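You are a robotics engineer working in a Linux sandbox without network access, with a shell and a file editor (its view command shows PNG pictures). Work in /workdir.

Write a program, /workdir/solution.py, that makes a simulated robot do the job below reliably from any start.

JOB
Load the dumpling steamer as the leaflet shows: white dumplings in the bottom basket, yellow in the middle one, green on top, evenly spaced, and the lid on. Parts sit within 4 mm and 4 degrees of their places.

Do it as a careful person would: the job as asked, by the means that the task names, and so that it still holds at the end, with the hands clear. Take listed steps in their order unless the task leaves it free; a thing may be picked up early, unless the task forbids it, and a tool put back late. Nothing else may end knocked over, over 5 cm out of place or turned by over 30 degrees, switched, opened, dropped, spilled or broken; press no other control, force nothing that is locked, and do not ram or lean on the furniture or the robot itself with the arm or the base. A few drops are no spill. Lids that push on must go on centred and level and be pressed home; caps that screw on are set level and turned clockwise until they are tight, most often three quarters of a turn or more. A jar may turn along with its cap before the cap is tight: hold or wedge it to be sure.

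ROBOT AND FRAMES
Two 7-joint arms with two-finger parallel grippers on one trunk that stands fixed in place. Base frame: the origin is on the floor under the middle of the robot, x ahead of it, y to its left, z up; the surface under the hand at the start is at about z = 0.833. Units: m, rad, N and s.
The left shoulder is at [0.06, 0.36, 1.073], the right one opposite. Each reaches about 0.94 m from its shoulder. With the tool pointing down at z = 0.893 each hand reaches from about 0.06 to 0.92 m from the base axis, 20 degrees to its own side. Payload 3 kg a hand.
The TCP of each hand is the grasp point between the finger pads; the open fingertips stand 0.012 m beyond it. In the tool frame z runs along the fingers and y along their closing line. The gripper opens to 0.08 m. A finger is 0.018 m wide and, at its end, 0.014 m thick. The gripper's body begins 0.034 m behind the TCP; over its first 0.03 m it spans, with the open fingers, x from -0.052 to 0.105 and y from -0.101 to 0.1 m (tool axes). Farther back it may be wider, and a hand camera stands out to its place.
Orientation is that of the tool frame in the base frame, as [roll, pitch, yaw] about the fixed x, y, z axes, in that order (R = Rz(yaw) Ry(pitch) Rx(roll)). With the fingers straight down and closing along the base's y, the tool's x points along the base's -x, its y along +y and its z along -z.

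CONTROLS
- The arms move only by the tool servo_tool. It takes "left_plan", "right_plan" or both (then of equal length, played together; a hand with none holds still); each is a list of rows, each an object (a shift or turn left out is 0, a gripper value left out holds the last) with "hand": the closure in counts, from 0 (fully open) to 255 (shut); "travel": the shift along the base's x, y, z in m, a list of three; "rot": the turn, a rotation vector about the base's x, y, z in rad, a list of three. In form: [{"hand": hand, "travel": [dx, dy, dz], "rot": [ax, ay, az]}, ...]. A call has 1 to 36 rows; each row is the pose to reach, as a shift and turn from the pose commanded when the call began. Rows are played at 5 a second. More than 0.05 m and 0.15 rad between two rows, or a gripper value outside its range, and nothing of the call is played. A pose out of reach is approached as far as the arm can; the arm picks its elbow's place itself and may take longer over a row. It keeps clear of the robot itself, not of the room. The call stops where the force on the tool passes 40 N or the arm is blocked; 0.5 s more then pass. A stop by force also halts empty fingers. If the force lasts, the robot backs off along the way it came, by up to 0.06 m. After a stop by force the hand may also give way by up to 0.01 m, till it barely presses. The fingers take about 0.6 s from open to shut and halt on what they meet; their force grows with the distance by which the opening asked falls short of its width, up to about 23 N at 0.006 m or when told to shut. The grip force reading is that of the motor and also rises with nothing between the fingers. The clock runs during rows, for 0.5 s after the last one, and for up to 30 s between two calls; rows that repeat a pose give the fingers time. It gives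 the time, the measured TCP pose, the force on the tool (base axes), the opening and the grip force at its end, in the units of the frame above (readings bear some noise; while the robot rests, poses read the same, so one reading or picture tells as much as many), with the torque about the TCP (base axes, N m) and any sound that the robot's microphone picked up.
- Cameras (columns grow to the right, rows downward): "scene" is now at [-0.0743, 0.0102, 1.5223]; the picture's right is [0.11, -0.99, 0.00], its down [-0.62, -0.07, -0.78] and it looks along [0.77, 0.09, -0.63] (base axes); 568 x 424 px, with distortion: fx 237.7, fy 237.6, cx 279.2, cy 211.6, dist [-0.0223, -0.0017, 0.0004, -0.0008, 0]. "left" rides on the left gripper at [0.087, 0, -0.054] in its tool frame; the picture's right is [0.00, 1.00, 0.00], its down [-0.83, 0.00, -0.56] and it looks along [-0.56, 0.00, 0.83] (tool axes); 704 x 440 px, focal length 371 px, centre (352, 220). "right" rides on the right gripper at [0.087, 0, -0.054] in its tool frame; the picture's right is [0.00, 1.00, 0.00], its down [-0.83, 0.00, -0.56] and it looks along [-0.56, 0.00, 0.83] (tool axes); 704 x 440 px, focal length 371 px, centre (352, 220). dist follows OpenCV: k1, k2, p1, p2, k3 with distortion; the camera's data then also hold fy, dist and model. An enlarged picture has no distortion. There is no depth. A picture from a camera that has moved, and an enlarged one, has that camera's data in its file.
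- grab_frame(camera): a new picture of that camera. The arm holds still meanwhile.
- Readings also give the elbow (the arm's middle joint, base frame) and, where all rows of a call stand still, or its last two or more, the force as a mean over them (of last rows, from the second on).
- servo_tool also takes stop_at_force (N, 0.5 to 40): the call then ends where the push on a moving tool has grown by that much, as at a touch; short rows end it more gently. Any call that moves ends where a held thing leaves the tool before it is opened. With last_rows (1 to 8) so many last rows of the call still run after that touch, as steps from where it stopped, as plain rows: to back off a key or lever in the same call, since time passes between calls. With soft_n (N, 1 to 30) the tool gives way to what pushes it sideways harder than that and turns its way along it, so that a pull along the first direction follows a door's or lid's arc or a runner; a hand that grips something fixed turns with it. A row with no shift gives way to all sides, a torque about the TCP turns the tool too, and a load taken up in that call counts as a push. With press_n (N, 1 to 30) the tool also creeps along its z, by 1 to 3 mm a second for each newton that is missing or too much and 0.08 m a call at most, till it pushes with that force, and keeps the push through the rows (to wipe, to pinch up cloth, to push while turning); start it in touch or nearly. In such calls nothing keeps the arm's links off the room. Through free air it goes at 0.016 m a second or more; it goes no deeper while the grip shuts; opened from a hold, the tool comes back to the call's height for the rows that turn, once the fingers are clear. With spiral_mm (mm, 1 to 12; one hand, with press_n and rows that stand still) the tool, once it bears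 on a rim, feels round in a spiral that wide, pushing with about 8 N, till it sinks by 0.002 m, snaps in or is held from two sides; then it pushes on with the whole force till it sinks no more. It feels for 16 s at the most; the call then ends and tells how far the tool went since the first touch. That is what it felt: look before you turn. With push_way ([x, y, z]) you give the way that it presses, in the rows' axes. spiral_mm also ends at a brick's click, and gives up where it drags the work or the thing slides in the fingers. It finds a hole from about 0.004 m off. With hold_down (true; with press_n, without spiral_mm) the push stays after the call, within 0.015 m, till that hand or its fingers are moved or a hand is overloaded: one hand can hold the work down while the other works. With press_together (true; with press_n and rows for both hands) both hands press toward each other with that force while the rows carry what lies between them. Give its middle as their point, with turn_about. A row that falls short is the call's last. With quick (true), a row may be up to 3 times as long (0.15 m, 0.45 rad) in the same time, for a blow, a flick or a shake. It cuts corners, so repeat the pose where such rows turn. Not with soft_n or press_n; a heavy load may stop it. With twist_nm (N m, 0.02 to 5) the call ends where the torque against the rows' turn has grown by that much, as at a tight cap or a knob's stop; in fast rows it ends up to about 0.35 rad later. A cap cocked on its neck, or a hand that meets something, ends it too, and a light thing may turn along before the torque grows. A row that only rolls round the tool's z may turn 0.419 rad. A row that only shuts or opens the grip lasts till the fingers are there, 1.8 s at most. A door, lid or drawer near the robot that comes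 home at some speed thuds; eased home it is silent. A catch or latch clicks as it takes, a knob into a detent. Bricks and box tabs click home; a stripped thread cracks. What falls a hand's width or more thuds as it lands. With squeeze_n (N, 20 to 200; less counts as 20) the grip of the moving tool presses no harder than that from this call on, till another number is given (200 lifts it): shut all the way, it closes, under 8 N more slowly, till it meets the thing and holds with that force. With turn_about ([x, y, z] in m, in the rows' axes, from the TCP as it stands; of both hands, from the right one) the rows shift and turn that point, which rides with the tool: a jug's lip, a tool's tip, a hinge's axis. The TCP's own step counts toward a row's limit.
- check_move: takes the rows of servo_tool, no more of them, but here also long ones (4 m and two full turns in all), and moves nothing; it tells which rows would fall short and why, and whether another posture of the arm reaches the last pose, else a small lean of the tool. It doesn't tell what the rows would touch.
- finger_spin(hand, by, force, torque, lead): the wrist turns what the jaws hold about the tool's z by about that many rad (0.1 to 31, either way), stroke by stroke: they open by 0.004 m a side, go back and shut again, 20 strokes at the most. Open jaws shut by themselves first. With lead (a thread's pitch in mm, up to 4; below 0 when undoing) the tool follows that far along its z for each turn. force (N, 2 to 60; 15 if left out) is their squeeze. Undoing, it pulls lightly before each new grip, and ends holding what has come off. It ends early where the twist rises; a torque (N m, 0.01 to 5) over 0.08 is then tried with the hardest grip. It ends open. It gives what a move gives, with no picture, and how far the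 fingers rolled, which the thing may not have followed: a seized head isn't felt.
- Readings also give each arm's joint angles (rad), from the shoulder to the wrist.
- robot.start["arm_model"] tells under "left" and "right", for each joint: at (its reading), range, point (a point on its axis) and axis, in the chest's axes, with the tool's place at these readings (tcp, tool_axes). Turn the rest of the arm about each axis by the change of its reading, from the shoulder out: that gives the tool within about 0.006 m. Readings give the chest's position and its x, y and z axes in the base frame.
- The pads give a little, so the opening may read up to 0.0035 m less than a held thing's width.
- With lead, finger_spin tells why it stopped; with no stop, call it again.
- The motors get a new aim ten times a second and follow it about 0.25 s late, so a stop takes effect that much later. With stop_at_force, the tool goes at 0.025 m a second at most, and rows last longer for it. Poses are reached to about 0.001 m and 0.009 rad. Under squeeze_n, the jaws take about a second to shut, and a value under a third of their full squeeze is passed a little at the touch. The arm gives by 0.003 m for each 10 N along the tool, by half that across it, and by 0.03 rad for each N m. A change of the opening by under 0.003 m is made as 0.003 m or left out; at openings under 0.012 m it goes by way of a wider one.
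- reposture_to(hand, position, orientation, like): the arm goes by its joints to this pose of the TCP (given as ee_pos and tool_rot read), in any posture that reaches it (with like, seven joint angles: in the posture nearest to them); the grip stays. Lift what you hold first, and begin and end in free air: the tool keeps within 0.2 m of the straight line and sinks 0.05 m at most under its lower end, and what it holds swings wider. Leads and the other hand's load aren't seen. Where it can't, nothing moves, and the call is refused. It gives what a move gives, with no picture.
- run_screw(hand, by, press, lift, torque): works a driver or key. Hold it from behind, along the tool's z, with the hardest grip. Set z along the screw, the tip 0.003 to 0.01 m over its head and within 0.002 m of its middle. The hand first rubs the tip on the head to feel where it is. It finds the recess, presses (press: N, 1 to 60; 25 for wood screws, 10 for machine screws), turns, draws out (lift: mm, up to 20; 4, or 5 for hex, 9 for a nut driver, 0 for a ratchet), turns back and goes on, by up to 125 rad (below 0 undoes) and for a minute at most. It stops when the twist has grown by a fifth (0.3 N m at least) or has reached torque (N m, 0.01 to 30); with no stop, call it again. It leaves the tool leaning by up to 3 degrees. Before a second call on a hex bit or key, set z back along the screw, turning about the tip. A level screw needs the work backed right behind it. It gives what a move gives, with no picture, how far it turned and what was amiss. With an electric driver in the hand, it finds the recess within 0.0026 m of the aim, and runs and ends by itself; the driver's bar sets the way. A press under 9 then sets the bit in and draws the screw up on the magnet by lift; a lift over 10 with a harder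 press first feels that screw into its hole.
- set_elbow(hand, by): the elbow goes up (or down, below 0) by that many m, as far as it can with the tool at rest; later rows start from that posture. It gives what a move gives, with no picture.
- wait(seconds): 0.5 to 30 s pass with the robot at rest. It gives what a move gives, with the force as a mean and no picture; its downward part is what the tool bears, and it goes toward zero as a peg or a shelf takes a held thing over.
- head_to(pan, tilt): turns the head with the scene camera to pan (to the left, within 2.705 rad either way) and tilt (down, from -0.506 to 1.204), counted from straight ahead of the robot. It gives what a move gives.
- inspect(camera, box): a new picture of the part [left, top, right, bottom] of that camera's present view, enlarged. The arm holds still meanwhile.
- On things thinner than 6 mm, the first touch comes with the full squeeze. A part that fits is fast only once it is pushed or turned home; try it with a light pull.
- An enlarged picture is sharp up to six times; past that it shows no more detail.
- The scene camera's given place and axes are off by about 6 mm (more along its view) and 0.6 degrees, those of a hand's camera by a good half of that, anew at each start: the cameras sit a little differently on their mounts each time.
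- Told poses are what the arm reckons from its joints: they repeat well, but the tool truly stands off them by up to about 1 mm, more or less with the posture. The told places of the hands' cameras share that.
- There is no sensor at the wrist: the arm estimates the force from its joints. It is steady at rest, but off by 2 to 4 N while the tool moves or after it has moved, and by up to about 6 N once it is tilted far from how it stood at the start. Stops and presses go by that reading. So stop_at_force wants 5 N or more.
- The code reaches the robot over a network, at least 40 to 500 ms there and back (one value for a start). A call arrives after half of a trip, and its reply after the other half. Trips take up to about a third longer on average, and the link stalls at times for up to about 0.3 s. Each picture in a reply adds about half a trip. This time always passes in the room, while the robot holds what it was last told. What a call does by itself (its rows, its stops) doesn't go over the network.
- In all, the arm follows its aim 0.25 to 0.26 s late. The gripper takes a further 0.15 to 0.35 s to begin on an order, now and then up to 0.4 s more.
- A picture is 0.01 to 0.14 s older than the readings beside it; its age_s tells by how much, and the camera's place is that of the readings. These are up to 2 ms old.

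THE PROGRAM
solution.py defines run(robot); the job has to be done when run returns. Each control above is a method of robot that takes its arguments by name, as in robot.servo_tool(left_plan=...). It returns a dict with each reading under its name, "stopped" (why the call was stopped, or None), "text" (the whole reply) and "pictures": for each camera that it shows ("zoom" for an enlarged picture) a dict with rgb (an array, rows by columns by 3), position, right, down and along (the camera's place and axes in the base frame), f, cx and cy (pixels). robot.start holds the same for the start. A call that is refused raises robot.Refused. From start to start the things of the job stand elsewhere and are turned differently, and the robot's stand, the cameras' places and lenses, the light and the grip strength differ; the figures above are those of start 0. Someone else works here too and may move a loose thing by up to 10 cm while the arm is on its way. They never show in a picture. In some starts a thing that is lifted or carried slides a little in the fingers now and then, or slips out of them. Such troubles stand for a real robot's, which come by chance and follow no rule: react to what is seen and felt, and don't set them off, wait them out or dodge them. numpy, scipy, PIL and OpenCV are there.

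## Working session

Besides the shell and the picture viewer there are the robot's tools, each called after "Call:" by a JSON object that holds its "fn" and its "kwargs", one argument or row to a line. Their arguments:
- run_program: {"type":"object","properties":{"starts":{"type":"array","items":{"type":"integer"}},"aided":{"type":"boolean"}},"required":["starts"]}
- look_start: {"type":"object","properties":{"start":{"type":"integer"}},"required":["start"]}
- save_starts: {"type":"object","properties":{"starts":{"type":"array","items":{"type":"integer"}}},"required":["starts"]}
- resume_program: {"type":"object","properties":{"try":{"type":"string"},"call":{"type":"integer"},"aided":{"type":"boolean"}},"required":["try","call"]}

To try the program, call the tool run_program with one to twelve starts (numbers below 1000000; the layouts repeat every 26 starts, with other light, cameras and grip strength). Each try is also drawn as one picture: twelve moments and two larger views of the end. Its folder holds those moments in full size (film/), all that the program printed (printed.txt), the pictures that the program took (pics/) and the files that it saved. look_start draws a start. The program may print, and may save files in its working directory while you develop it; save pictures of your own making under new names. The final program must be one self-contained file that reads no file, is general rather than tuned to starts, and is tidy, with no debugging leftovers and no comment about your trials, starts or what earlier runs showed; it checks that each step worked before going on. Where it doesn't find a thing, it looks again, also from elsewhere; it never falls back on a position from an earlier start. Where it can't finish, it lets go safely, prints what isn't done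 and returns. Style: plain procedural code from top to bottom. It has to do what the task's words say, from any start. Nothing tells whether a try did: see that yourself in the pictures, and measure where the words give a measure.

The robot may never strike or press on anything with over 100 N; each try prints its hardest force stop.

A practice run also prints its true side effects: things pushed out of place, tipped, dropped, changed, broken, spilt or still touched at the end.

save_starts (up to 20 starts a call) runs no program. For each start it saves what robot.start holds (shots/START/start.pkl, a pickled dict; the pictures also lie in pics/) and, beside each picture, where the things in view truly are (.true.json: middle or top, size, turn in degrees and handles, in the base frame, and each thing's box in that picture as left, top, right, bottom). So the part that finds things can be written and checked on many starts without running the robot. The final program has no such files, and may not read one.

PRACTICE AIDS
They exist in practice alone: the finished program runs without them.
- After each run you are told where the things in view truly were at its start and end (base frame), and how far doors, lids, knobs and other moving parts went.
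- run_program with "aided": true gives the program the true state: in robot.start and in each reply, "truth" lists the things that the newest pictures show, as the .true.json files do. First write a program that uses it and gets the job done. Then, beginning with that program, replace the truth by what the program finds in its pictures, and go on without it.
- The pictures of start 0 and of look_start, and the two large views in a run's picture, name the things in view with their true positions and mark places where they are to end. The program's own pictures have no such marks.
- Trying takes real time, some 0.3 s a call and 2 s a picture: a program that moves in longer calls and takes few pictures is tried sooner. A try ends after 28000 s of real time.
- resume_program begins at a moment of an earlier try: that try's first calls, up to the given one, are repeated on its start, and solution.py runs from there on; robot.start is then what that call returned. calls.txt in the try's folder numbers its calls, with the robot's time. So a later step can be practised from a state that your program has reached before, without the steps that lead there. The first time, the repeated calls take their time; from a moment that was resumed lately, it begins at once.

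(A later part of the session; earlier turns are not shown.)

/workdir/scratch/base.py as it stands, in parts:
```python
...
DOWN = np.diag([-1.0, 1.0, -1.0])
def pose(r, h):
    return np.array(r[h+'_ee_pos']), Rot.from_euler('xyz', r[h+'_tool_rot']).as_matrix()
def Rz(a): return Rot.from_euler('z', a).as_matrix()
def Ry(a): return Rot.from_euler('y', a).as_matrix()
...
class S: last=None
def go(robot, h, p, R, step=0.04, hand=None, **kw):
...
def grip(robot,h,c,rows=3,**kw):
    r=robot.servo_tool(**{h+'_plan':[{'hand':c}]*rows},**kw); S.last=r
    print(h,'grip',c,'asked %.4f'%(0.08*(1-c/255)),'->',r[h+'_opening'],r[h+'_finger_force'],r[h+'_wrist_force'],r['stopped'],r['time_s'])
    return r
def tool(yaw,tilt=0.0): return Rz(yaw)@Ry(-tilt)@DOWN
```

Call:
{"fn": "run_program", "kwargs": {
  "starts": [11,25,6],
  "aided": true
}}

```text
start 11: the program ran to its end; ended at 680 s after 525 calls; force stops 0; side effects: none; picture: runs/012_start11/film.png
truly, at the start (base frame, m): bamboo basket middle [0.665, 0.13, 0.861], turned -90.0 degrees; white dumpling middle [0.615, -0.193, 0.855], turned -94.0 degrees; white dumpling middle [0.676, -0.263, 0.855], turned -54.0 degrees; white dumpling middle [0.759, -0.377, 0.851], turned 70.0 degrees; bamboo basket middle [0.84, 0.13, 0.861], turned -55.0 degrees; yellow dumpling middle [0.61, -0.259, 0.855], turned -94.0 degrees; yellow dumpling middle [0.671, -0.329, 0.855], turned -54.0 degrees; yellow dumpling middle [0.746, -0.202, 0.855], turned -14.0 degrees; bamboo basket middle [0.789, 0.281, 0.861], turned -15.0 degrees; green dumpling middle [0.605, -0.324, 0.855], turned -94.0 degrees; green dumpling middle [0.681, -0.198, 0.855], turned -54.0 degrees; green dumpling middle [0.742,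 -0.268, 0.855], turned -14.0 degrees; bamboo lid middle [0.899, -0.266, 0.854], turned 123.0 degrees; dumpling board middle [0.676, -0.263, 0.837], turned -94.0 degrees; steamer pot middle [0.76, -0.035, 0.868], turned 0.0 degrees
truly, at the end (base frame, m): bamboo basket middle [0.665, 0.13, 0.861], turned -90.0 degrees; white dumpling middle [0.615, -0.193, 0.855], turned -94.0 degrees; white dumpling middle [0.676, -0.261, 0.855], turned -54.0 degrees; white dumpling middle [0.758, -0.379, 0.851], turned 70.0 degrees; bamboo basket middle [0.84, 0.13, 0.861], turned -55.0 degrees; yellow dumpling middle [0.607, -0.258, 0.855], turned -99.0 degrees; yellow dumpling middle [0.671, -0.329, 0.855], turned -54.0 degrees; yellow dumpling middle [0.747, -0.203, 0.855], turned -15.0 degrees; bamboo basket middle [0.789, 0.281, 0.861], turned -15.0 degrees; green dumpling middle [0.605, -0.324, 0.855], turned -94.0 degrees; green dumpling middle [0.681, -0.197, 0.855], turned -54.0 degrees; green dumpling middle [0.742, -0.267, 0.855], turned -14.0 degrees; bamboo lid middle [0.899, -0.266, 0.854], turned 123.0 degrees; dumpling board middle [0.676, -0.263, 0.837], turned -94.0 degrees; steamer pot middle [0.76, -0.035, 0.868], turned 0.0 degrees
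truly, parts that move: middle fridge door turns from 0 (shut) to 105 (open) degrees: 0 at the start, 0 to 0 on the way, 0 at the end

right go [ 0.61  -0.259  0.91 ] -> [0.6094, -0.2584, 0.9099] [-3.14, 0.004, 3.142] None [] 389.4
right go [ 0.61  -0.259  0.859] -> [0.6105, -0.2595, 0.859] [3.138, -0.003, -3.141] None [] 390.6
right go [ 0.61  -0.259  0.879] -> [0.6094, -0.2595, 0.8788] [3.138, -0.005, -3.141] None [] 392.6
right go [ 0.61  -0.259  0.879] -> [0.6095, -0.2597, 0.8787] [-3.138, -0.002, 3.142] None [] 399.4
right go [ 0.61  -0.259  0.879] -> [0.6099, -0.2588, 0.8783] [-3.138, 0.002, 3.141] None [] 406.7
right go [ 0.61  -0.259  0.879] -> [0.61, -0.2595, 0.8784] [3.136, 0.005, 3.141] None [] 414.3
right go [ 0.61  -0.259  0.879] -> [0.61, -0.2587, 0.8787] [-3.138, -0.002, 3.142] None [] 420.6
right go [ 0.61  -0.259  0.879] -> [0.61, -0.259, 0.8789] [-3.138, -0.001, 3.141] None [] 427.4
right go [ 0.61  -0.259  0.879] -> [0.6095, -0.2584, 0.8788] [-3.14, -0.001, 3.14] None [] 435.3
right go [ 0.61  -0.259  0.879] -> [0.6097, -0.2587, 0.8781] [-3.14, 0.0, 3.14] None [] 443.5
MODE wedge34 34.3/1.9(1.4) 33.9/1.7(0.1) 32.9/3.4(2.5) 32.5/2.5(0.3) 33.3/1.9(1.7) 33.3/2.2(1.0) 34.7/5.6(13.6) 24.1/0.1!(0.0) 34.7/5.8(11.9) 32.9/0.2!(-0.7) 33.6/2.1(2.1) 33.3/2.3(-0.2) 28.0/12.6(2.7) 30.1/18.1(-0.7) 33.9/1.2(0.3) 33.9/0.9(-0.5)
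right go [ 0.61  -0.259  0.91 ] -> [0.6096, -0.259, 0.9094] [-3.136, -0.002, 3.138] None [] 450.7
right go [ 0.746 -0.202  0.91 ] -> [0.7469, -0.2017, 0.9099] [-3.142, 0.0, -3.136] None [] 452.8
right go [ 0.746 -0.202  0.859] -> [0.7464, -0.203, 0.8621] [3.123, 0.007, 3.14] None [] 453.9
MODE ramp+ 33.9/1.3 33.9/1.6! 34.3/1.1! 33.6/1.7! 33.9/2.1! 34.3/1.6 28.0/11.3! 34.3/0.5 34.7/0.1 33.9/0.4 33.9/0.7 34.3/0.4 34.3/0.9 34.7/0.0 35.7/0.1 34.7/0.1 33.9/0.7 34.3/0.5 34.3/0.9 34.3/0.7 34.7/0.1 33.9/0.9 34.3/0.6 33.6/1.1 35.3/0.0 33.9/0.4 33.9/0.9 34.3/0.7 33.6/0.7 33.9/1.0
right go [ 0.746 -0.202  0.91 ] -> [0.7455, -0.2014, 0.91] [-3.14, 0.0, -3.138] None [] 577.7
right go [ 0.681 -0.198  0.91 ] -> [0.6809, -0.1988, 0.9093] [-3.142, 0.005, 3.136] None [] 579.5
right go [ 0.681 -0.198  0.859] -> [0.6811, -0.1973, 0.86] [-3.14, -0.002, -3.138] None [] 580.7
MODE 37>34 32.9/3.1! 32.9/3.3! 32.9/3.2! 32.9/3.7! 32.9/3.1! 28.3/13.7! 34.3/1.0 33.3/2.1! 33.3/2.3! 33.3/2.7! 28.3/12.3! 28.0/13.0! 28.0/12.6! 33.9/0.5! 28.0/12.0! 28.0/12.8! 33.9/1.0! 28.0/12.0! 33.9/0.8 28.0/11.9! 28.0/13.0! 33.9/0.6 28.0/13.1! 28.0/12.3! 28.0/12.1! 28.0/11.8! 33.9/0.9 28.0/12.2! 33.9/1.0 28.0/12.5!
right go [ 0.681 -0.198  0.91 ] -> [0.6812, -0.1983, 0.91] [-3.142, 0.0, -3.138] None [] 680.4

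start 25: the program ran to its end; ended at 705 s after 525 calls; force stops 0; side effects: none; picture: runs/012_start25/film.png
truly, at the start (base frame, m): bamboo basket middle [0.665, 0.18, 0.861], turned -90.0 degrees; white dumpling middle [0.642, -0.166, 0.855], turned -88.0 degrees; white dumpling middle [0.71, -0.23, 0.855], turned -48.0 degrees; white dumpling middle [0.778, -0.294, 0.855], turned -8.0 degrees; bamboo basket middle [0.84, 0.18, 0.861], turned -55.0 degrees; yellow dumpling middle [0.644, -0.232, 0.855], turned -88.0 degrees; yellow dumpling middle [0.712, -0.296, 0.855], turned -48.0 degrees; yellow dumpling middle [0.774, -0.162, 0.855], turned -8.0 degrees; bamboo basket middle [0.752, 0.333, 0.861], turned -20.0 degrees; green dumpling middle [0.648, -0.288, 0.855], turned 27.0 degrees; green dumpling middle [0.708, -0.164, 0.855], turned -48.0 degrees; green dumpling middle [0.776, -0.228, 0.855], turned -8.0 degrees; bamboo lid middle [0.918, -0.286, 0.854], turned 168.0 degrees; steamer pot middle [0.76, 0.015, 0.868], turned 0.0 degrees; dumpling board middle [0.71, -0.23, 0.837], turned -88.0 degrees
truly, at the end (base frame, m): bamboo basket middle [0.665, 0.18, 0.861], turned -90.0 degrees; white dumpling middle [0.643, -0.166, 0.855], turned -88.0 degrees; white dumpling middle [0.711, -0.229, 0.855], turned -45.0 degrees; white dumpling middle [0.778, -0.294, 0.855], turned -9.0 degrees; bamboo basket middle [0.84, 0.18, 0.861], turned -55.0 degrees; yellow dumpling middle [0.645, -0.232, 0.855], turned -87.0 degrees; yellow dumpling middle [0.712, -0.296, 0.855], turned -50.0 degrees; yellow dumpling middle [0.774, -0.162, 0.855], turned -8.0 degrees; bamboo basket middle [0.752, 0.333, 0.861], turned -20.0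 degrees; green dumpling middle [0.648, -0.288, 0.855], turned 27.0 degrees; green dumpling middle [0.708, -0.164, 0.855], turned -48.0 degrees; green dumpling middle [0.776, -0.227, 0.855], turned -9.0 degrees; bamboo lid middle [0.918, -0.286, 0.854], turned 168.0 degrees; dumpling board middle [0.71, -0.23, 0.837], turned -88.0 degrees; steamer pot middle [0.76, 0.015, 0.868], turned 0.0 degrees
truly, parts that move: middle fridge door turns from 0 (shut) to 105 (open) degrees: 0 at the start, 0 to 0 on the way, 0 at the end
 0.9093] [3.142, -0.005, 3.142] None [] 411.1
right go [ 0.71 -0.23  0.91] -> [0.7101, -0.2302, 0.91] [3.141, -0.002, -3.141] None [] 412.9
right go [ 0.71  -0.23   0.859] -> [0.7092, -0.2293, 0.8597] [3.141, 0.004, -3.142] None [] 414.0
right go [ 0.71  -0.23   0.879] -> [0.7103, -0.2296, 0.8778] [3.141, 0.002, -3.142] None [] 416.1
right go [ 0.71  -0.23   0.879] -> [0.7097, -0.2302, 0.8788] [-3.14, 0.006, 3.141] None [] 424.1
right go [ 0.71  -0.23   0.879] -> [0.7106, -0.2299, 0.8789] [-3.14, -0.004, 3.141] None [] 431.6
right go [ 0.71  -0.23   0.879] -> [0.7103, -0.2301, 0.8783] [-3.14, -0.005, -3.142] None [] 439.0
right go [ 0.71  -0.23   0.879] -> [0.7095, -0.23, 0.879] [3.141, -0.002, -3.141] None [] 446.2
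right go [ 0.71  -0.23   0.879] -> [0.71, -0.2302, 0.879] [3.141, 0.0, -3.141] None [] 453.5
right go [ 0.71  -0.23   0.879] -> [0.7106, -0.23, 0.8795] [3.141, -0.007, 3.142] None [] 460.6
right go [ 0.71  -0.23   0.879] -> [0.7102, -0.2301, 0.8786] [-3.14, 0.0, 3.14] None [] 469.1
MODE wedge34 33.8/0.6(0.0) 33.8/1.0(0.1) 34.1/2.4(3.9) 34.1/1.5(2.7) 33.2/1.3(1.5) 33.2/1.5(0.7) 33.8/0.3(1.6) 33.8/1.4(0.8) 34.1/2.0(1.6) 33.8/0.3(-0.2) 33.2/1.3(2.0) 33.2/1.4(-0.4) 27.3/13.4(3.8) 31.0/4.6(1.0) 34.1/1.9(2.0) 33.8/0.7(0.3)
right go [ 0.71 -0.23  0.91] -> [0.7097, -0.23, 0.9099] [-3.14, -0.002, 3.14] None [] 476.4
right go [ 0.776 -0.228  0.91 ] -> [0.7757, -0.2279, 0.9103] [-3.14, -0.004, 3.141] None [] 478.1
right go [ 0.776 -0.228  0.859] -> [0.776, -0.2277, 0.8588] [-3.14, 0.0, -3.142] None [] 479.3
MODE ramp+ 33.8/1.7! 34.1/1.6! 33.5/2.7! 33.5/2.2! 33.5/2.7! 33.8/1.7! 33.8/1.6! 32.9/3.0! 34.4/1.5! 33.5/1.9! 27.9/14.8! 34.7/1.2 35.7/0.0 35.7/0.0 35.7/0.1 35.7/0.2 35.7/0.0 35.7/0.0 35.7/0.0 35.7/0.0 35.7/0.0 35.7/0.1 35.7/0.0 35.7/0.1 35.7/0.1 35.7/0.1 35.7/0.1 35.7/0.1 35.7/0.1 35.7/0.0
right go [ 0.776 -0.228  0.91 ] -> [0.7753, -0.2284, 0.9103] [-3.138, 0.002, 3.14] None [] 599.5
right go [ 0.642 -0.166  0.91 ] -> [0.642, -0.1663, 0.9099] [-3.14, 0.005, 3.14] None [] 601.6
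right go [ 0.642 -0.166  0.859] -> [0.6424, -0.1664, 0.8586] [-3.14, -0.005, 3.14] None [] 602.8
MODE 37>34 32.5/3.9 33.8/0.6 33.8/0.6 34.1/0.6 27.6/12.3 32.5/3.9 32.2/1.9 34.1/0.5 34.1/0.7 32.2/2.2 34.1/0.3 32.2/1.9 34.1/0.8 34.4/0.1 32.2/1.6 34.1/0.0 32.2/2.4 34.4/0.1 32.2/1.9 34.1/1.4 32.2/2.0 34.4/0.0 32.2/2.4 32.2/1.6 27.0/11.6 27.3/11.6 34.4/0.0 32.2/1.9 34.4/0.1 32.2/1.9
right go [ 0.642 -0.166  0.91 ] -> [0.6413, -0.1661, 0.9088] [-3.141, -0.002, -3.141] None [] 705.4

start 6: the program ran to its end; ended at 767 s after 525 calls; force stops 0; side effects: none; picture: runs/012_start6/film.png
truly, at the start (base frame, m): bamboo basket middle [0.665, 0.13, 0.861], turned -90.0 degrees; white dumpling middle [0.676, -0.174, 0.855], turned -93.0 degrees; white dumpling middle [0.738, -0.244, 0.855], turned -53.0 degrees; white dumpling middle [0.816, -0.33, 0.855], turned 49.0 degrees; bamboo basket middle [0.867, 0.13, 0.861], turned -59.0 degrees; yellow dumpling middle [0.673, -0.24, 0.855], turned -93.0 degrees; yellow dumpling middle [0.735, -0.31, 0.855], turned -53.0 degrees; yellow dumpling middle [0.808, -0.181, 0.855], turned -13.0 degrees; bamboo basket middle [0.759, 0.282, 0.861], turned -18.0 degrees; green dumpling middle [0.669, -0.306, 0.855], turned -93.0 degrees; green dumpling middle [0.742, -0.178, 0.855], turned -53.0 degrees; green dumpling middle [0.804, -0.247, 0.855], turned -13.0 degrees; bamboo lid middle [0.977, -0.294, 0.854], turned -89.0 degrees; dumpling board middle [0.738, -0.244, 0.837], turned -93.0 degrees
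truly, at the end (base frame, m): bamboo basket middle [0.665, 0.13, 0.861], turned -90.0 degrees; white dumpling middle [0.676, -0.174, 0.855], turned -93.0 degrees; white dumpling middle [0.736, -0.244, 0.855], turned -45.0 degrees; white dumpling middle [0.816, -0.329, 0.855], turned 50.0 degrees; bamboo basket middle [0.867, 0.13, 0.861], turned -59.0 degrees; yellow dumpling middle [0.673, -0.24, 0.855], turned -93.0 degrees; yellow dumpling middle [0.735, -0.31, 0.855], turned -53.0 degrees; yellow dumpling middle [0.808, -0.18, 0.855], turned -9.0 degrees; bamboo basket middle [0.759, 0.282, 0.861], turned -18.0 degrees; green dumpling middle [0.669, -0.306, 0.855], turned -93.0 degrees; green dumpling middle [0.742, -0.178, 0.855], turned -53.0 degrees; green dumpling middle [0.803, -0.247, 0.855], turned -14.0 degrees; bamboo lid middle [0.977, -0.294, 0.854], turned -89.0 degrees; dumpling board middle [0.739, -0.244, 0.837], turned -93.0 degrees; steamer pot middle [0.76, -0.035, 0.868], turned 0.0 degrees; steamer leaflet middle [1.088, 0.079, 0.966], turned -90.0 degrees
9092] [3.14, 0.0, -3.141] None [] 431.6
right go [ 0.738 -0.244  0.91 ] -> [0.7374, -0.2445, 0.9096] [3.14, 0.005, -3.141] None [] 433.7
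right go [ 0.738 -0.244  0.859] -> [0.7385, -0.2434, 0.8595] [-3.137, -0.007, 3.137] None [] 435.2
right go [ 0.738 -0.244  0.879] -> [0.7375, -0.244, 0.8789] [3.138, 0.002, 3.136] None [] 437.1
right go [ 0.738 -0.244  0.879] -> [0.7378, -0.2438, 0.8788] [3.138, 0.001, -3.138] None [] 444.5
right go [ 0.738 -0.244  0.879] -> [0.7385, -0.244, 0.8789] [3.138, 0.002, -3.138] None [] 452.3
right go [ 0.738 -0.244  0.879] -> [0.7381, -0.2441, 0.8788] [3.137, 0.002, -3.138] None [] 459.8
right go [ 0.738 -0.244  0.879] -> [0.7377, -0.244, 0.8783] [-3.137, -0.002, 3.136] None [] 467.6
right go [ 0.738 -0.244  0.879] -> [0.7379, -0.2436, 0.878] [-3.138, 0.0, -3.138] None [] 476.0
right go [ 0.738 -0.244  0.879] -> [0.7384, -0.2443, 0.8783] [-3.14, 0.0, -3.138] None [] 483.9
right go [ 0.738 -0.244  0.879] -> [0.7379, -0.2443, 0.8785] [3.136, 0.004, -3.138] None [] 492.4
MODE wedge34 35.3/3.6(10.2) 33.8/0.0!(1.8) 35.3/3.2(10.0) 33.8/0.0!(2.4) 35.7/4.7(11.4) 33.8/0.0!(0.4) 35.9/5.3(11.9) 34.4/1.6(2.9) 34.8/2.1(2.6) 34.2/0.8(1.9) 34.6/1.2(3.8) 34.4/0.5(0.0) 34.4/0.1(2.0) 34.4/0.2(1.4) 34.2/1.1(3.2) 34.2/0.3(0.9)
right go [ 0.738 -0.244  0.91 ] -> [0.7381, -0.2433, 0.9098] [-3.14, -0.002, -3.138] None [] 500.9
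right go [ 0.673 -0.24   0.91 ] -> [0.6722, -0.2403, 0.91] [-3.14, 0.004, 3.136] None [] 503.0
right go [ 0.673 -0.24   0.859] -> [0.6737, -0.2401, 0.8596] [-3.14, 0.0, -3.138] None [] 504.3
MODE ramp+ 34.8/0.9 34.2/1.2! 34.0/1.4! 34.6/0.7 34.6/0.9 33.3/1.8 34.6/0.9 33.3/3.0 34.4/0.6 34.8/0.4 33.3/1.3 34.6/0.4 33.3/1.8 34.6/0.1 34.2/0.8 34.8/0.7 35.7/0.1 35.7/0.1 35.7/0.1 35.7/0.0 32.9/1.0 35.7/0.0 35.7/0.1 35.7/0.1 32.9/1.2 35.7/0.1 34.0/0.7 34.4/0.9 34.6/0.7 35.5/0.0
right go [ 0.673 -0.24   0.91 ] -> [0.6732, -0.2401, 0.9092] [-3.14, 0.0, -3.138] None [] 638.5
right go [ 0.808 -0.181  0.91 ] -> [0.8081, -0.1809, 0.9091] [3.138, -0.003, 3.136] None [] 641.2
right go [ 0.808 -0.181  0.859] -> [0.8091, -0.1802, 0.8665] [3.117, 0.009, -3.133] None [] 642.6
MODE 37>34 34.2/1.0 34.6/1.0 28.9/11.2! 34.0/0.2 34.0/0.0 34.0/0.1 34.0/0.1 34.0/0.1 34.0/0.1 34.0/0.1 34.0/0.0 34.0/0.0 34.2/0.0 34.2/0.0 34.2/0.0 34.2/0.0 34.2/0.1 34.2/0.1 34.2/0.1 34.2/0.1 34.2/0.1 34.2/0.0 34.2/0.1 34.2/0.0 34.2/0.1 34.2/0.0 34.2/0.0 34.2/0.1 34.2/0.0 34.2/0.1
right go [ 0.808 -0.181  0.91 ] -> [0.8084, -0.1815, 0.91] [-3.14, -0.002, 3.14] None [] 767.2
```

```bash
cd /workdir && for d in runs/012_*; do echo $d; grep MODE $d/printed.txt; echo; done
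```

```text
runs/012_start11
MODE 37>35 34.7/2.0! 34.7/1.2! 34.3/1.6! 34.7/0.7! 34.3/1.4! 34.7/1.9! 34.3/1.2! 34.7/1.9! 34.3/1.4! 34.7/1.2! 34.3/1.7! 34.7/1.2! 34.3/1.5! 34.7/1.6! 34.3/1.8! 34.7/2.0! 34.3/1.9! 34.7/1.0! 34.3/1.7! 34.7/1.3! 34.3/2.1! 34.7/1.8! 34.3/1.6! 34.7/1.1! 34.3/2.1! 34.7/1.2! 34.3/2.0! 34.7/1.3! 34.3/1.6! 34.7/1.8!
MODE 38>36 37.8/0.1 37.8/0.1 37.8/0.0 37.8/0.1 37.8/0.1 37.8/0.1 37.8/0.1 37.8/0.1 37.8/0.0 37.8/0.0 37.8/0.1 37.8/0.0 37.8/0.1 37.8/0.1 37.8/0.0 37.8/0.0 37.8/0.1 37.8/0.0 37.8/0.1 37.8/0.0 37.8/0.1 37.8/0.0 37.8/0.1 37.8/0.0 37.8/0.1 37.8/0.0 37.8/0.1 37.8/0.1 37.8/0.1 37.8/0.0
MODE ramp 33.9/1.7! 28.3/12.2! 34.7/0.0 35.7/0.0 35.7/0.1 35.7/0.0 35.7/0.0 35.7/0.0 32.9/1.6 34.3/1.0 34.7/0.0 34.7/0.1 35.7/0.0 35.7/0.2 35.7/0.1 32.9/2.0 34.3/0.1 34.3/0.5 34.7/0.1 35.7/0.0 35.7/0.1 35.7/0.1 35.7/0.1 35.7/0.1 35.7/0.0 35.7/0.1 35.7/0.1 35.7/0.1 35.7/0.0 35.7/0.0
MODE 44>35 35.0/1.7 29.0/12.0! 35.0/0.8 34.7/0.0 35.0/0.7 33.3/1.8 33.3/1.8 34.7/0.3 35.0/0.9 35.0/0.1 35.0/0.7 34.7/0.1 35.0/0.0 35.0/0.1 35.0/0.0 35.0/0.0 35.0/0.8 35.0/0.5 35.0/0.1 34.7/0.0 35.0/1.2 34.7/0.0 35.0/0.0 35.0/0.1 35.0/0.8 35.0/0.3 35.0/0.6 34.7/0.0 35.0/0.6 35.0/0.3
MODE wedge34 34.3/1.9(1.4) 33.9/1.7(0.1) 32.9/3.4(2.5) 32.5/2.5(0.3) 33.3/1.9(1.7) 33.3/2.2(1.0) 34.7/5.6(13.6) 24.1/0.1!(0.0) 34.7/5.8(11.9) 32.9/0.2!(-0.7) 33.6/2.1(2.1) 33.3/2.3(-0.2) 28.0/12.6(2.7) 30.1/18.1(-0.7) 33.9/1.2(0.3) 33.9/0.9(-0.5)
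MODE ramp+ 33.9/1.3 33.9/1.6! 34.3/1.1! 33.6/1.7! 33.9/2.1! 34.3/1.6 28.0/11.3! 34.3/0.5 34.7/0.1 33.9/0.4 33.9/0.7 34.3/0.4 34.3/0.9 34.7/0.0 35.7/0.1 34.7/0.1 33.9/0.7 34.3/0.5 34.3/0.9 34.3/0.7 34.7/0.1 33.9/0.9 34.3/0.6 33.6/1.1 35.3/0.0 33.9/0.4 33.9/0.9 34.3/0.7 33.6/0.7 33.9/1.0
MODE 37>34 32.9/3.1! 32.9/3.3! 32.9/3.2! 32.9/3.7! 32.9/3.1! 28.3/13.7! 34.3/1.0 33.3/2.1! 33.3/2.3! 33.3/2.7! 28.3/12.3! 28.0/13.0! 28.0/12.6! 33.9/0.5! 28.0/12.0! 28.0/12.8! 33.9/1.0! 28.0/12.0! 33.9/0.8 28.0/11.9! 28.0/13.0! 33.9/0.6 28.0/13.1! 28.0/12.3! 28.0/12.1! 28.0/11.8! 33.9/0.9 28.0/12.2! 33.9/1.0 28.0/12.5!

runs/012_start25
MODE 37>35 34.4/1.2 34.7/0.9! 34.1/1.4! 34.4/1.3! 34.7/1.1! 34.4/1.8! 34.7/1.9! 34.1/2.2 34.4/1.9! 34.7/1.8! 34.4/2.1! 34.7/1.2! 34.1/2.1! 34.4/1.8! 34.7/0.8! 34.4/1.5! 34.7/1.7! 34.1/2.2 34.4/2.3! 34.7/1.0! 34.4/1.9! 34.7/1.6! 34.1/1.8 34.4/1.5! 34.7/1.5! 34.4/1.8! 34.7/1.6! 34.1/2.0 34.4/1.3! 34.7/1.5!
MODE 38>36 35.0/0.7 35.3/0.5 35.3/0.7 35.7/0.9 37.5/0.1 37.5/0.1 37.5/0.1 37.5/0.0 37.5/0.0 37.5/0.1 37.5/0.0 37.5/0.0 37.5/0.0 37.5/0.0 37.5/0.0 37.5/0.1 37.5/0.0 37.5/0.0 37.5/0.0 37.5/0.1 37.5/0.1 37.5/0.0 37.5/0.0 37.5/0.1 37.5/0.1 37.5/0.1 37.5/0.0 37.5/0.0 37.5/0.1 37.5/0.0
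MODE ramp 33.8/2.2! 33.8/2.1! 34.7/0.2 34.7/0.2 34.7/0.1 35.7/0.1 34.7/0.1 35.7/0.1 35.7/0.1 34.4/0.1 34.4/0.2 34.4/0.1 34.4/0.5 35.7/0.1 34.4/0.0 35.7/0.1 35.7/0.1 34.4/0.5 34.4/0.3 34.4/0.3 35.7/0.0 34.4/0.1 34.4/0.0 35.7/0.0 33.8/0.2 34.1/0.1 36.0/0.0 36.0/0.0 34.1/0.2 34.1/0.2
MODE 44>35 33.8/1.7 35.0/0.8! 33.8/2.1 33.8/1.9! 33.8/2.7 35.0/1.2! 33.8/2.2! 33.8/1.9! 33.8/2.6! 35.0/1.2 34.1/1.7! 33.8/1.1! 35.7/0.0 33.5/2.1 35.3/0.1 35.3/0.1 35.3/0.1 35.3/0.2 35.3/0.0 33.2/2.5 35.3/0.5 35.3/0.1 35.3/0.1 35.3/0.0 36.3/0.1 35.3/0.1 35.3/0.1 35.3/0.0 36.0/0.1 35.3/0.2
MODE wedge34 33.8/0.6(0.0) 33.8/1.0(0.1) 34.1/2.4(3.9) 34.1/1.5(2.7) 33.2/1.3(1.5) 33.2/1.5(0.7) 33.8/0.3(1.6) 33.8/1.4(0.8) 34.1/2.0(1.6) 33.8/0.3(-0.2) 33.2/1.3(2.0) 33.2/1.4(-0.4) 27.3/13.4(3.8) 31.0/4.6(1.0) 34.1/1.9(2.0) 33.8/0.7(0.3)
MODE ramp+ 33.8/1.7! 34.1/1.6! 33.5/2.7! 33.5/2.2! 33.5/2.7! 33.8/1.7! 33.8/1.6! 32.9/3.0! 34.4/1.5! 33.5/1.9! 27.9/14.8! 34.7/1.2 35.7/0.0 35.7/0.0 35.7/0.1 35.7/0.2 35.7/0.0 35.7/0.0 35.7/0.0 35.7/0.0 35.7/0.0 35.7/0.1 35.7/0.0 35.7/0.1 35.7/0.1 35.7/0.1 35.7/0.1 35.7/0.1 35.7/0.1 35.7/0.0
MODE 37>34 32.5/3.9 33.8/0.6 33.8/0.6 34.1/0.6 27.6/12.3 32.5/3.9 32.2/1.9 34.1/0.5 34.1/0.7 32.2/2.2 34.1/0.3 32.2/1.9 34.1/0.8 34.4/0.1 32.2/1.6 34.1/0.0 32.2/2.4 34.4/0.1 32.2/1.9 34.1/1.4 32.2/2.0 34.4/0.0 32.2/2.4 32.2/1.6 27.0/11.6 27.3/11.6 34.4/0.0 32.2/1.9 34.4/0.1 32.2/1.9

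runs/012_start6
MODE 37>35 29.8/10.8! 34.6/1.1! 34.8/1.4! 36.7/0.0 36.7/0.0 36.7/0.0 36.7/0.1 36.7/0.1 36.7/0.1 36.7/0.2 36.7/0.0 36.7/0.1 36.7/0.1 36.7/0.0 36.7/0.1 36.7/0.0 36.7/0.1 36.7/0.1 36.7/0.1 36.7/0.0 36.7/0.1 36.7/0.2 36.7/0.0 36.7/0.1 36.7/0.0 36.7/0.1 36.7/0.1 36.7/0.1 36.7/0.2 36.7/0.1
MODE 38>36 37.6/0.1 37.6/0.1 37.6/0.0 37.6/0.0 37.6/0.1 37.6/0.1 37.6/0.0 37.6/0.1 37.6/0.2 37.6/0.0 37.6/0.1 37.6/0.1 37.6/0.1 37.6/0.1 37.6/0.2 37.6/0.1 37.6/0.0 37.6/0.1 37.6/0.1 37.6/0.0 37.6/0.0 37.6/0.2 37.6/0.2 37.6/0.1 37.6/0.0 37.6/0.0 37.6/0.1 37.6/0.0 37.6/0.0 37.6/0.1
MODE ramp 34.0/1.8! 34.6/1.1 34.0/1.7! 34.6/1.4 34.2/1.6! 32.5/18.3! 34.6/0.7 34.8/0.8 34.6/1.6 33.8/1.6! 34.4/1.2! 34.0/1.3 29.1/11.4! 34.6/1.2 34.4/1.2 34.8/0.4 33.8/1.0! 34.4/1.2 34.8/1.3 33.8/1.9! 33.8/1.7! 34.4/1.3! 34.8/0.1 33.8/1.8! 34.4/1.6! 34.8/0.4 33.8/2.0! 33.8/1.6! 34.4/0.6! 34.2/2.1
MODE 44>35 35.3/0.8 34.2/5.4 35.3/0.7 31.0/13.7 30.6/12.4 35.2/0.5 35.3/0.7 31.7/15.3 34.4/6.6 35.3/0.4 33.6/4.6 35.2/1.0 35.3/1.1 34.0/2.4 35.2/0.9 35.3/0.7 35.3/0.0 35.3/0.1 32.3/16.7 35.3/0.7 33.8/1.7 35.2/1.1 35.3/0.9 33.3/3.4 35.2/1.2 35.3/1.0 33.4/4.4 35.2/0.9 35.3/0.7 35.3/0.1
MODE wedge34 35.3/3.6(10.2) 33.8/0.0!(1.8) 35.3/3.2(10.0) 33.8/0.0!(2.4) 35.7/4.7(11.4) 33.8/0.0!(0.4) 35.9/5.3(11.9) 34.4/1.6(2.9) 34.8/2.1(2.6) 34.2/0.8(1.9) 34.6/1.2(3.8) 34.4/0.5(0.0) 34.4/0.1(2.0) 34.4/0.2(1.4) 34.2/1.1(3.2) 34.2/0.3(0.9)
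MODE ramp+ 34.8/0.9 34.2/1.2! 34.0/1.4! 34.6/0.7 34.6/0.9 33.3/1.8 34.6/0.9 33.3/3.0 34.4/0.6 34.8/0.4 33.3/1.3 34.6/0.4 33.3/1.8 34.6/0.1 34.2/0.8 34.8/0.7 35.7/0.1 35.7/0.1 35.7/0.1 35.7/0.0 32.9/1.0 35.7/0.0 35.7/0.1 35.7/0.1 32.9/1.2 35.7/0.1 34.0/0.7 34.4/0.9 34.6/0.7 35.5/0.0
MODE 37>34 34.2/1.0 34.6/1.0 28.9/11.2! 34.0/0.2 34.0/0.0 34.0/0.1 34.0/0.1 34.0/0.1 34.0/0.1 34.0/0.1 34.0/0.0 34.0/0.0 34.2/0.0 34.2/0.0 34.2/0.0 34.2/0.0 34.2/0.1 34.2/0.1 34.2/0.1 34.2/0.1 34.2/0.1 34.2/0.0 34.2/0.1 34.2/0.0 34.2/0.1 34.2/0.0 34.2/0.0 34.2/0.1 34.2/0.0 34.2/0.1
```

```bash
cd /workdir && grep -h -o '"name": "[a-z]* dumpling", "centre": \[[^]]*\], "size": \[[^]]*\], "yaw": [-0-9.]*, "tilt": [1-9][0-9]*, "foot_top_z": \[[^]]*\]' shots/*/pics/000_scene.true.json | cut -c9-; cat scratch/base.py > solution.py; cat >> solution.py <<'E'
def run(robot):
    S.last=robot.start
    pot=np.array([0.76,0.065,0.868])
    for t in robot.start['truth']:
        if 'bamboo basket' in t['name'] and t['centre'][0]<0.72: pot=np.array(t['centre'])+[0.095,-0.165,0]
    k=0
    def view(h,p,yaw,tilt):
        nonlocal k
        r=go(robot,h,p,tool(yaw,tilt))
        rr=robot.grab_frame(camera=h); pic=rr['pictures'][h]
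        pic['truth']=rr['truth']; pic['hand']=h; pic['pose']=pose(r,h); pic['opening']=r[h+'_opening']
        pickle.dump(pic,open(f'v{k:02d}.pkl','wb')); k+=1
    def fingers(h):
        for n,box in (('a',[70,320,262,440]),('b',[442,320,634,440])):
            z=robot.inspect(camera=h,box=box)['pictures']['zoom']; z['pose']=pose(S.last,h); pickle.dump(z,open(f'f_{h}_{n}.pkl','wb'))
    y=pot[1]
    go(robot,'right',[0.5,-0.4,1.15],DOWN)
    h='left'
    view(h,[0.55,y+0.17,1.18],0,0); fingers(h)
    view(h,[0.66,y+0.0,1.08],0,0)
    view(h,[0.66,y+0.17,1.02],0,0)
    view(h,[0.66,y+0.10,1.06],-1.2,0)
    view(h,[0.66,y+0.10,1.06],-2.2,0)
    view(h,[0.68,y+0.15,1.10],-3.1,0)
    go(robot,h,[0.68,y+0.15,1.10],tool(-1.5))
    view(h,[0.70,y+0.28,1.03],0.9,0)
    go(robot,h,[0.5,0.42,1.15],DOWN)
    h='right'
    view(h,[0.58,y-0.24,1.18],0,0); fingers(h)
    view(h,[0.65,y-0.22,1.0],0,0)
    view(h,[0.70,y-0.22,0.99],-1.0,0)
    view(h,[0.68,y-0.18,1.0],1.3,0)
    view(h,[0.68,y-0.22,1.0],2.4,0)
    view(h,[0.70,y-0.22,1.05],3.2,0)
    r=robot.check_move(right_plan=[{'travel':[0.05,0,0]},{'travel':[0.3,0,0]}]); print(r)
    lid=[t for t in robot.start['truth'] if 'lid' in t['name']][0]['centre']
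    az=np.arctan2(lid[1]+0.36,lid[0]-0.06)
    R=Rz(az)@Ry(-0.8)@Rz(np.pi)@DOWN
    view(h,[lid[0]-0.03,lid[1],0.98],az+np.pi,-0.8)
    r=go(robot,h,[lid[0]-0.004,lid[1],0.92],R,step=0.02,hand=130)
    r=go(robot,h,[lid[0]-0.004,lid[1],0.873],R,step=0.01,stop_at_force=10); print(r['text'])
    grip(robot,h,255,1)
    view(h,[lid[0]-0.004,lid[1],0.90],az+np.pi,-0.8)
    view(h,[lid[0]-0.04,lid[1],0.98],az+np.pi,-0.8)
    print([t for t in robot.grab_frame(camera='scene')['truth'] if 'lid' in t['name']], S.last['text'])
    r=go(robot,h,[lid[0]-0.004,lid[1],0.90],R,step=0.02)
    r=go(robot,h,[lid[0]-0.004,lid[1],0.873],R,step=0.01,stop_at_force=10)
    grip(robot,h,130,1)
    r=go(robot,h,[lid[0]-0.01,lid[1],0.95],R,step=0.02)
E
```

```text
"white dumpling", "centre": [0.759, -0.377, 0.851], "size": [0.037, 0.037, 0.028], "yaw": 70.0, "tilt": 22, "foot_top_z": [0.83, 0.872]
"white dumpling", "centre": [0.585, -0.045, 0.851], "size": [0.037, 0.037, 0.028], "yaw": 9.0, "tilt": 21, "foot_top_z": [0.83, 0.872]
"white dumpling", "centre": [0.772, -0.213, 0.852], "size": [0.037, 0.037, 0.028], "yaw": -175.0, "tilt": 28, "foot_top_z": [0.829, 0.875]
"white dumpling", "centre": [0.756, -0.35, 0.851], "size": [0.037, 0.037, 0.028], "yaw": 152.0, "tilt": 19, "foot_top_z": [0.829, 0.872]
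"white dumpling", "centre": [0.63, -0.057, 0.852], "size": [0.037, 0.037, 0.028], "yaw": 154.0, "tilt": 29, "foot_top_z": [0.828, 0.876]
"white dumpling", "centre": [0.589, -0.085, 0.851], "size": [0.037, 0.037, 0.028], "yaw": -138.0, "tilt": 22, "foot_top_z": [0.828, 0.874]
"white dumpling", "centre": [0.593, -0.178, 0.851], "size": [0.037, 0.037, 0.028], "yaw": -36.0, "tilt": 22, "foot_top_z": [0.829, 0.874]
"white dumpling", "centre": [0.596, 0.034, 0.852], "size": [0.037, 0.037, 0.028], "yaw": 170.0, "tilt": 28, "foot_top_z": [0.829, 0.874]
```

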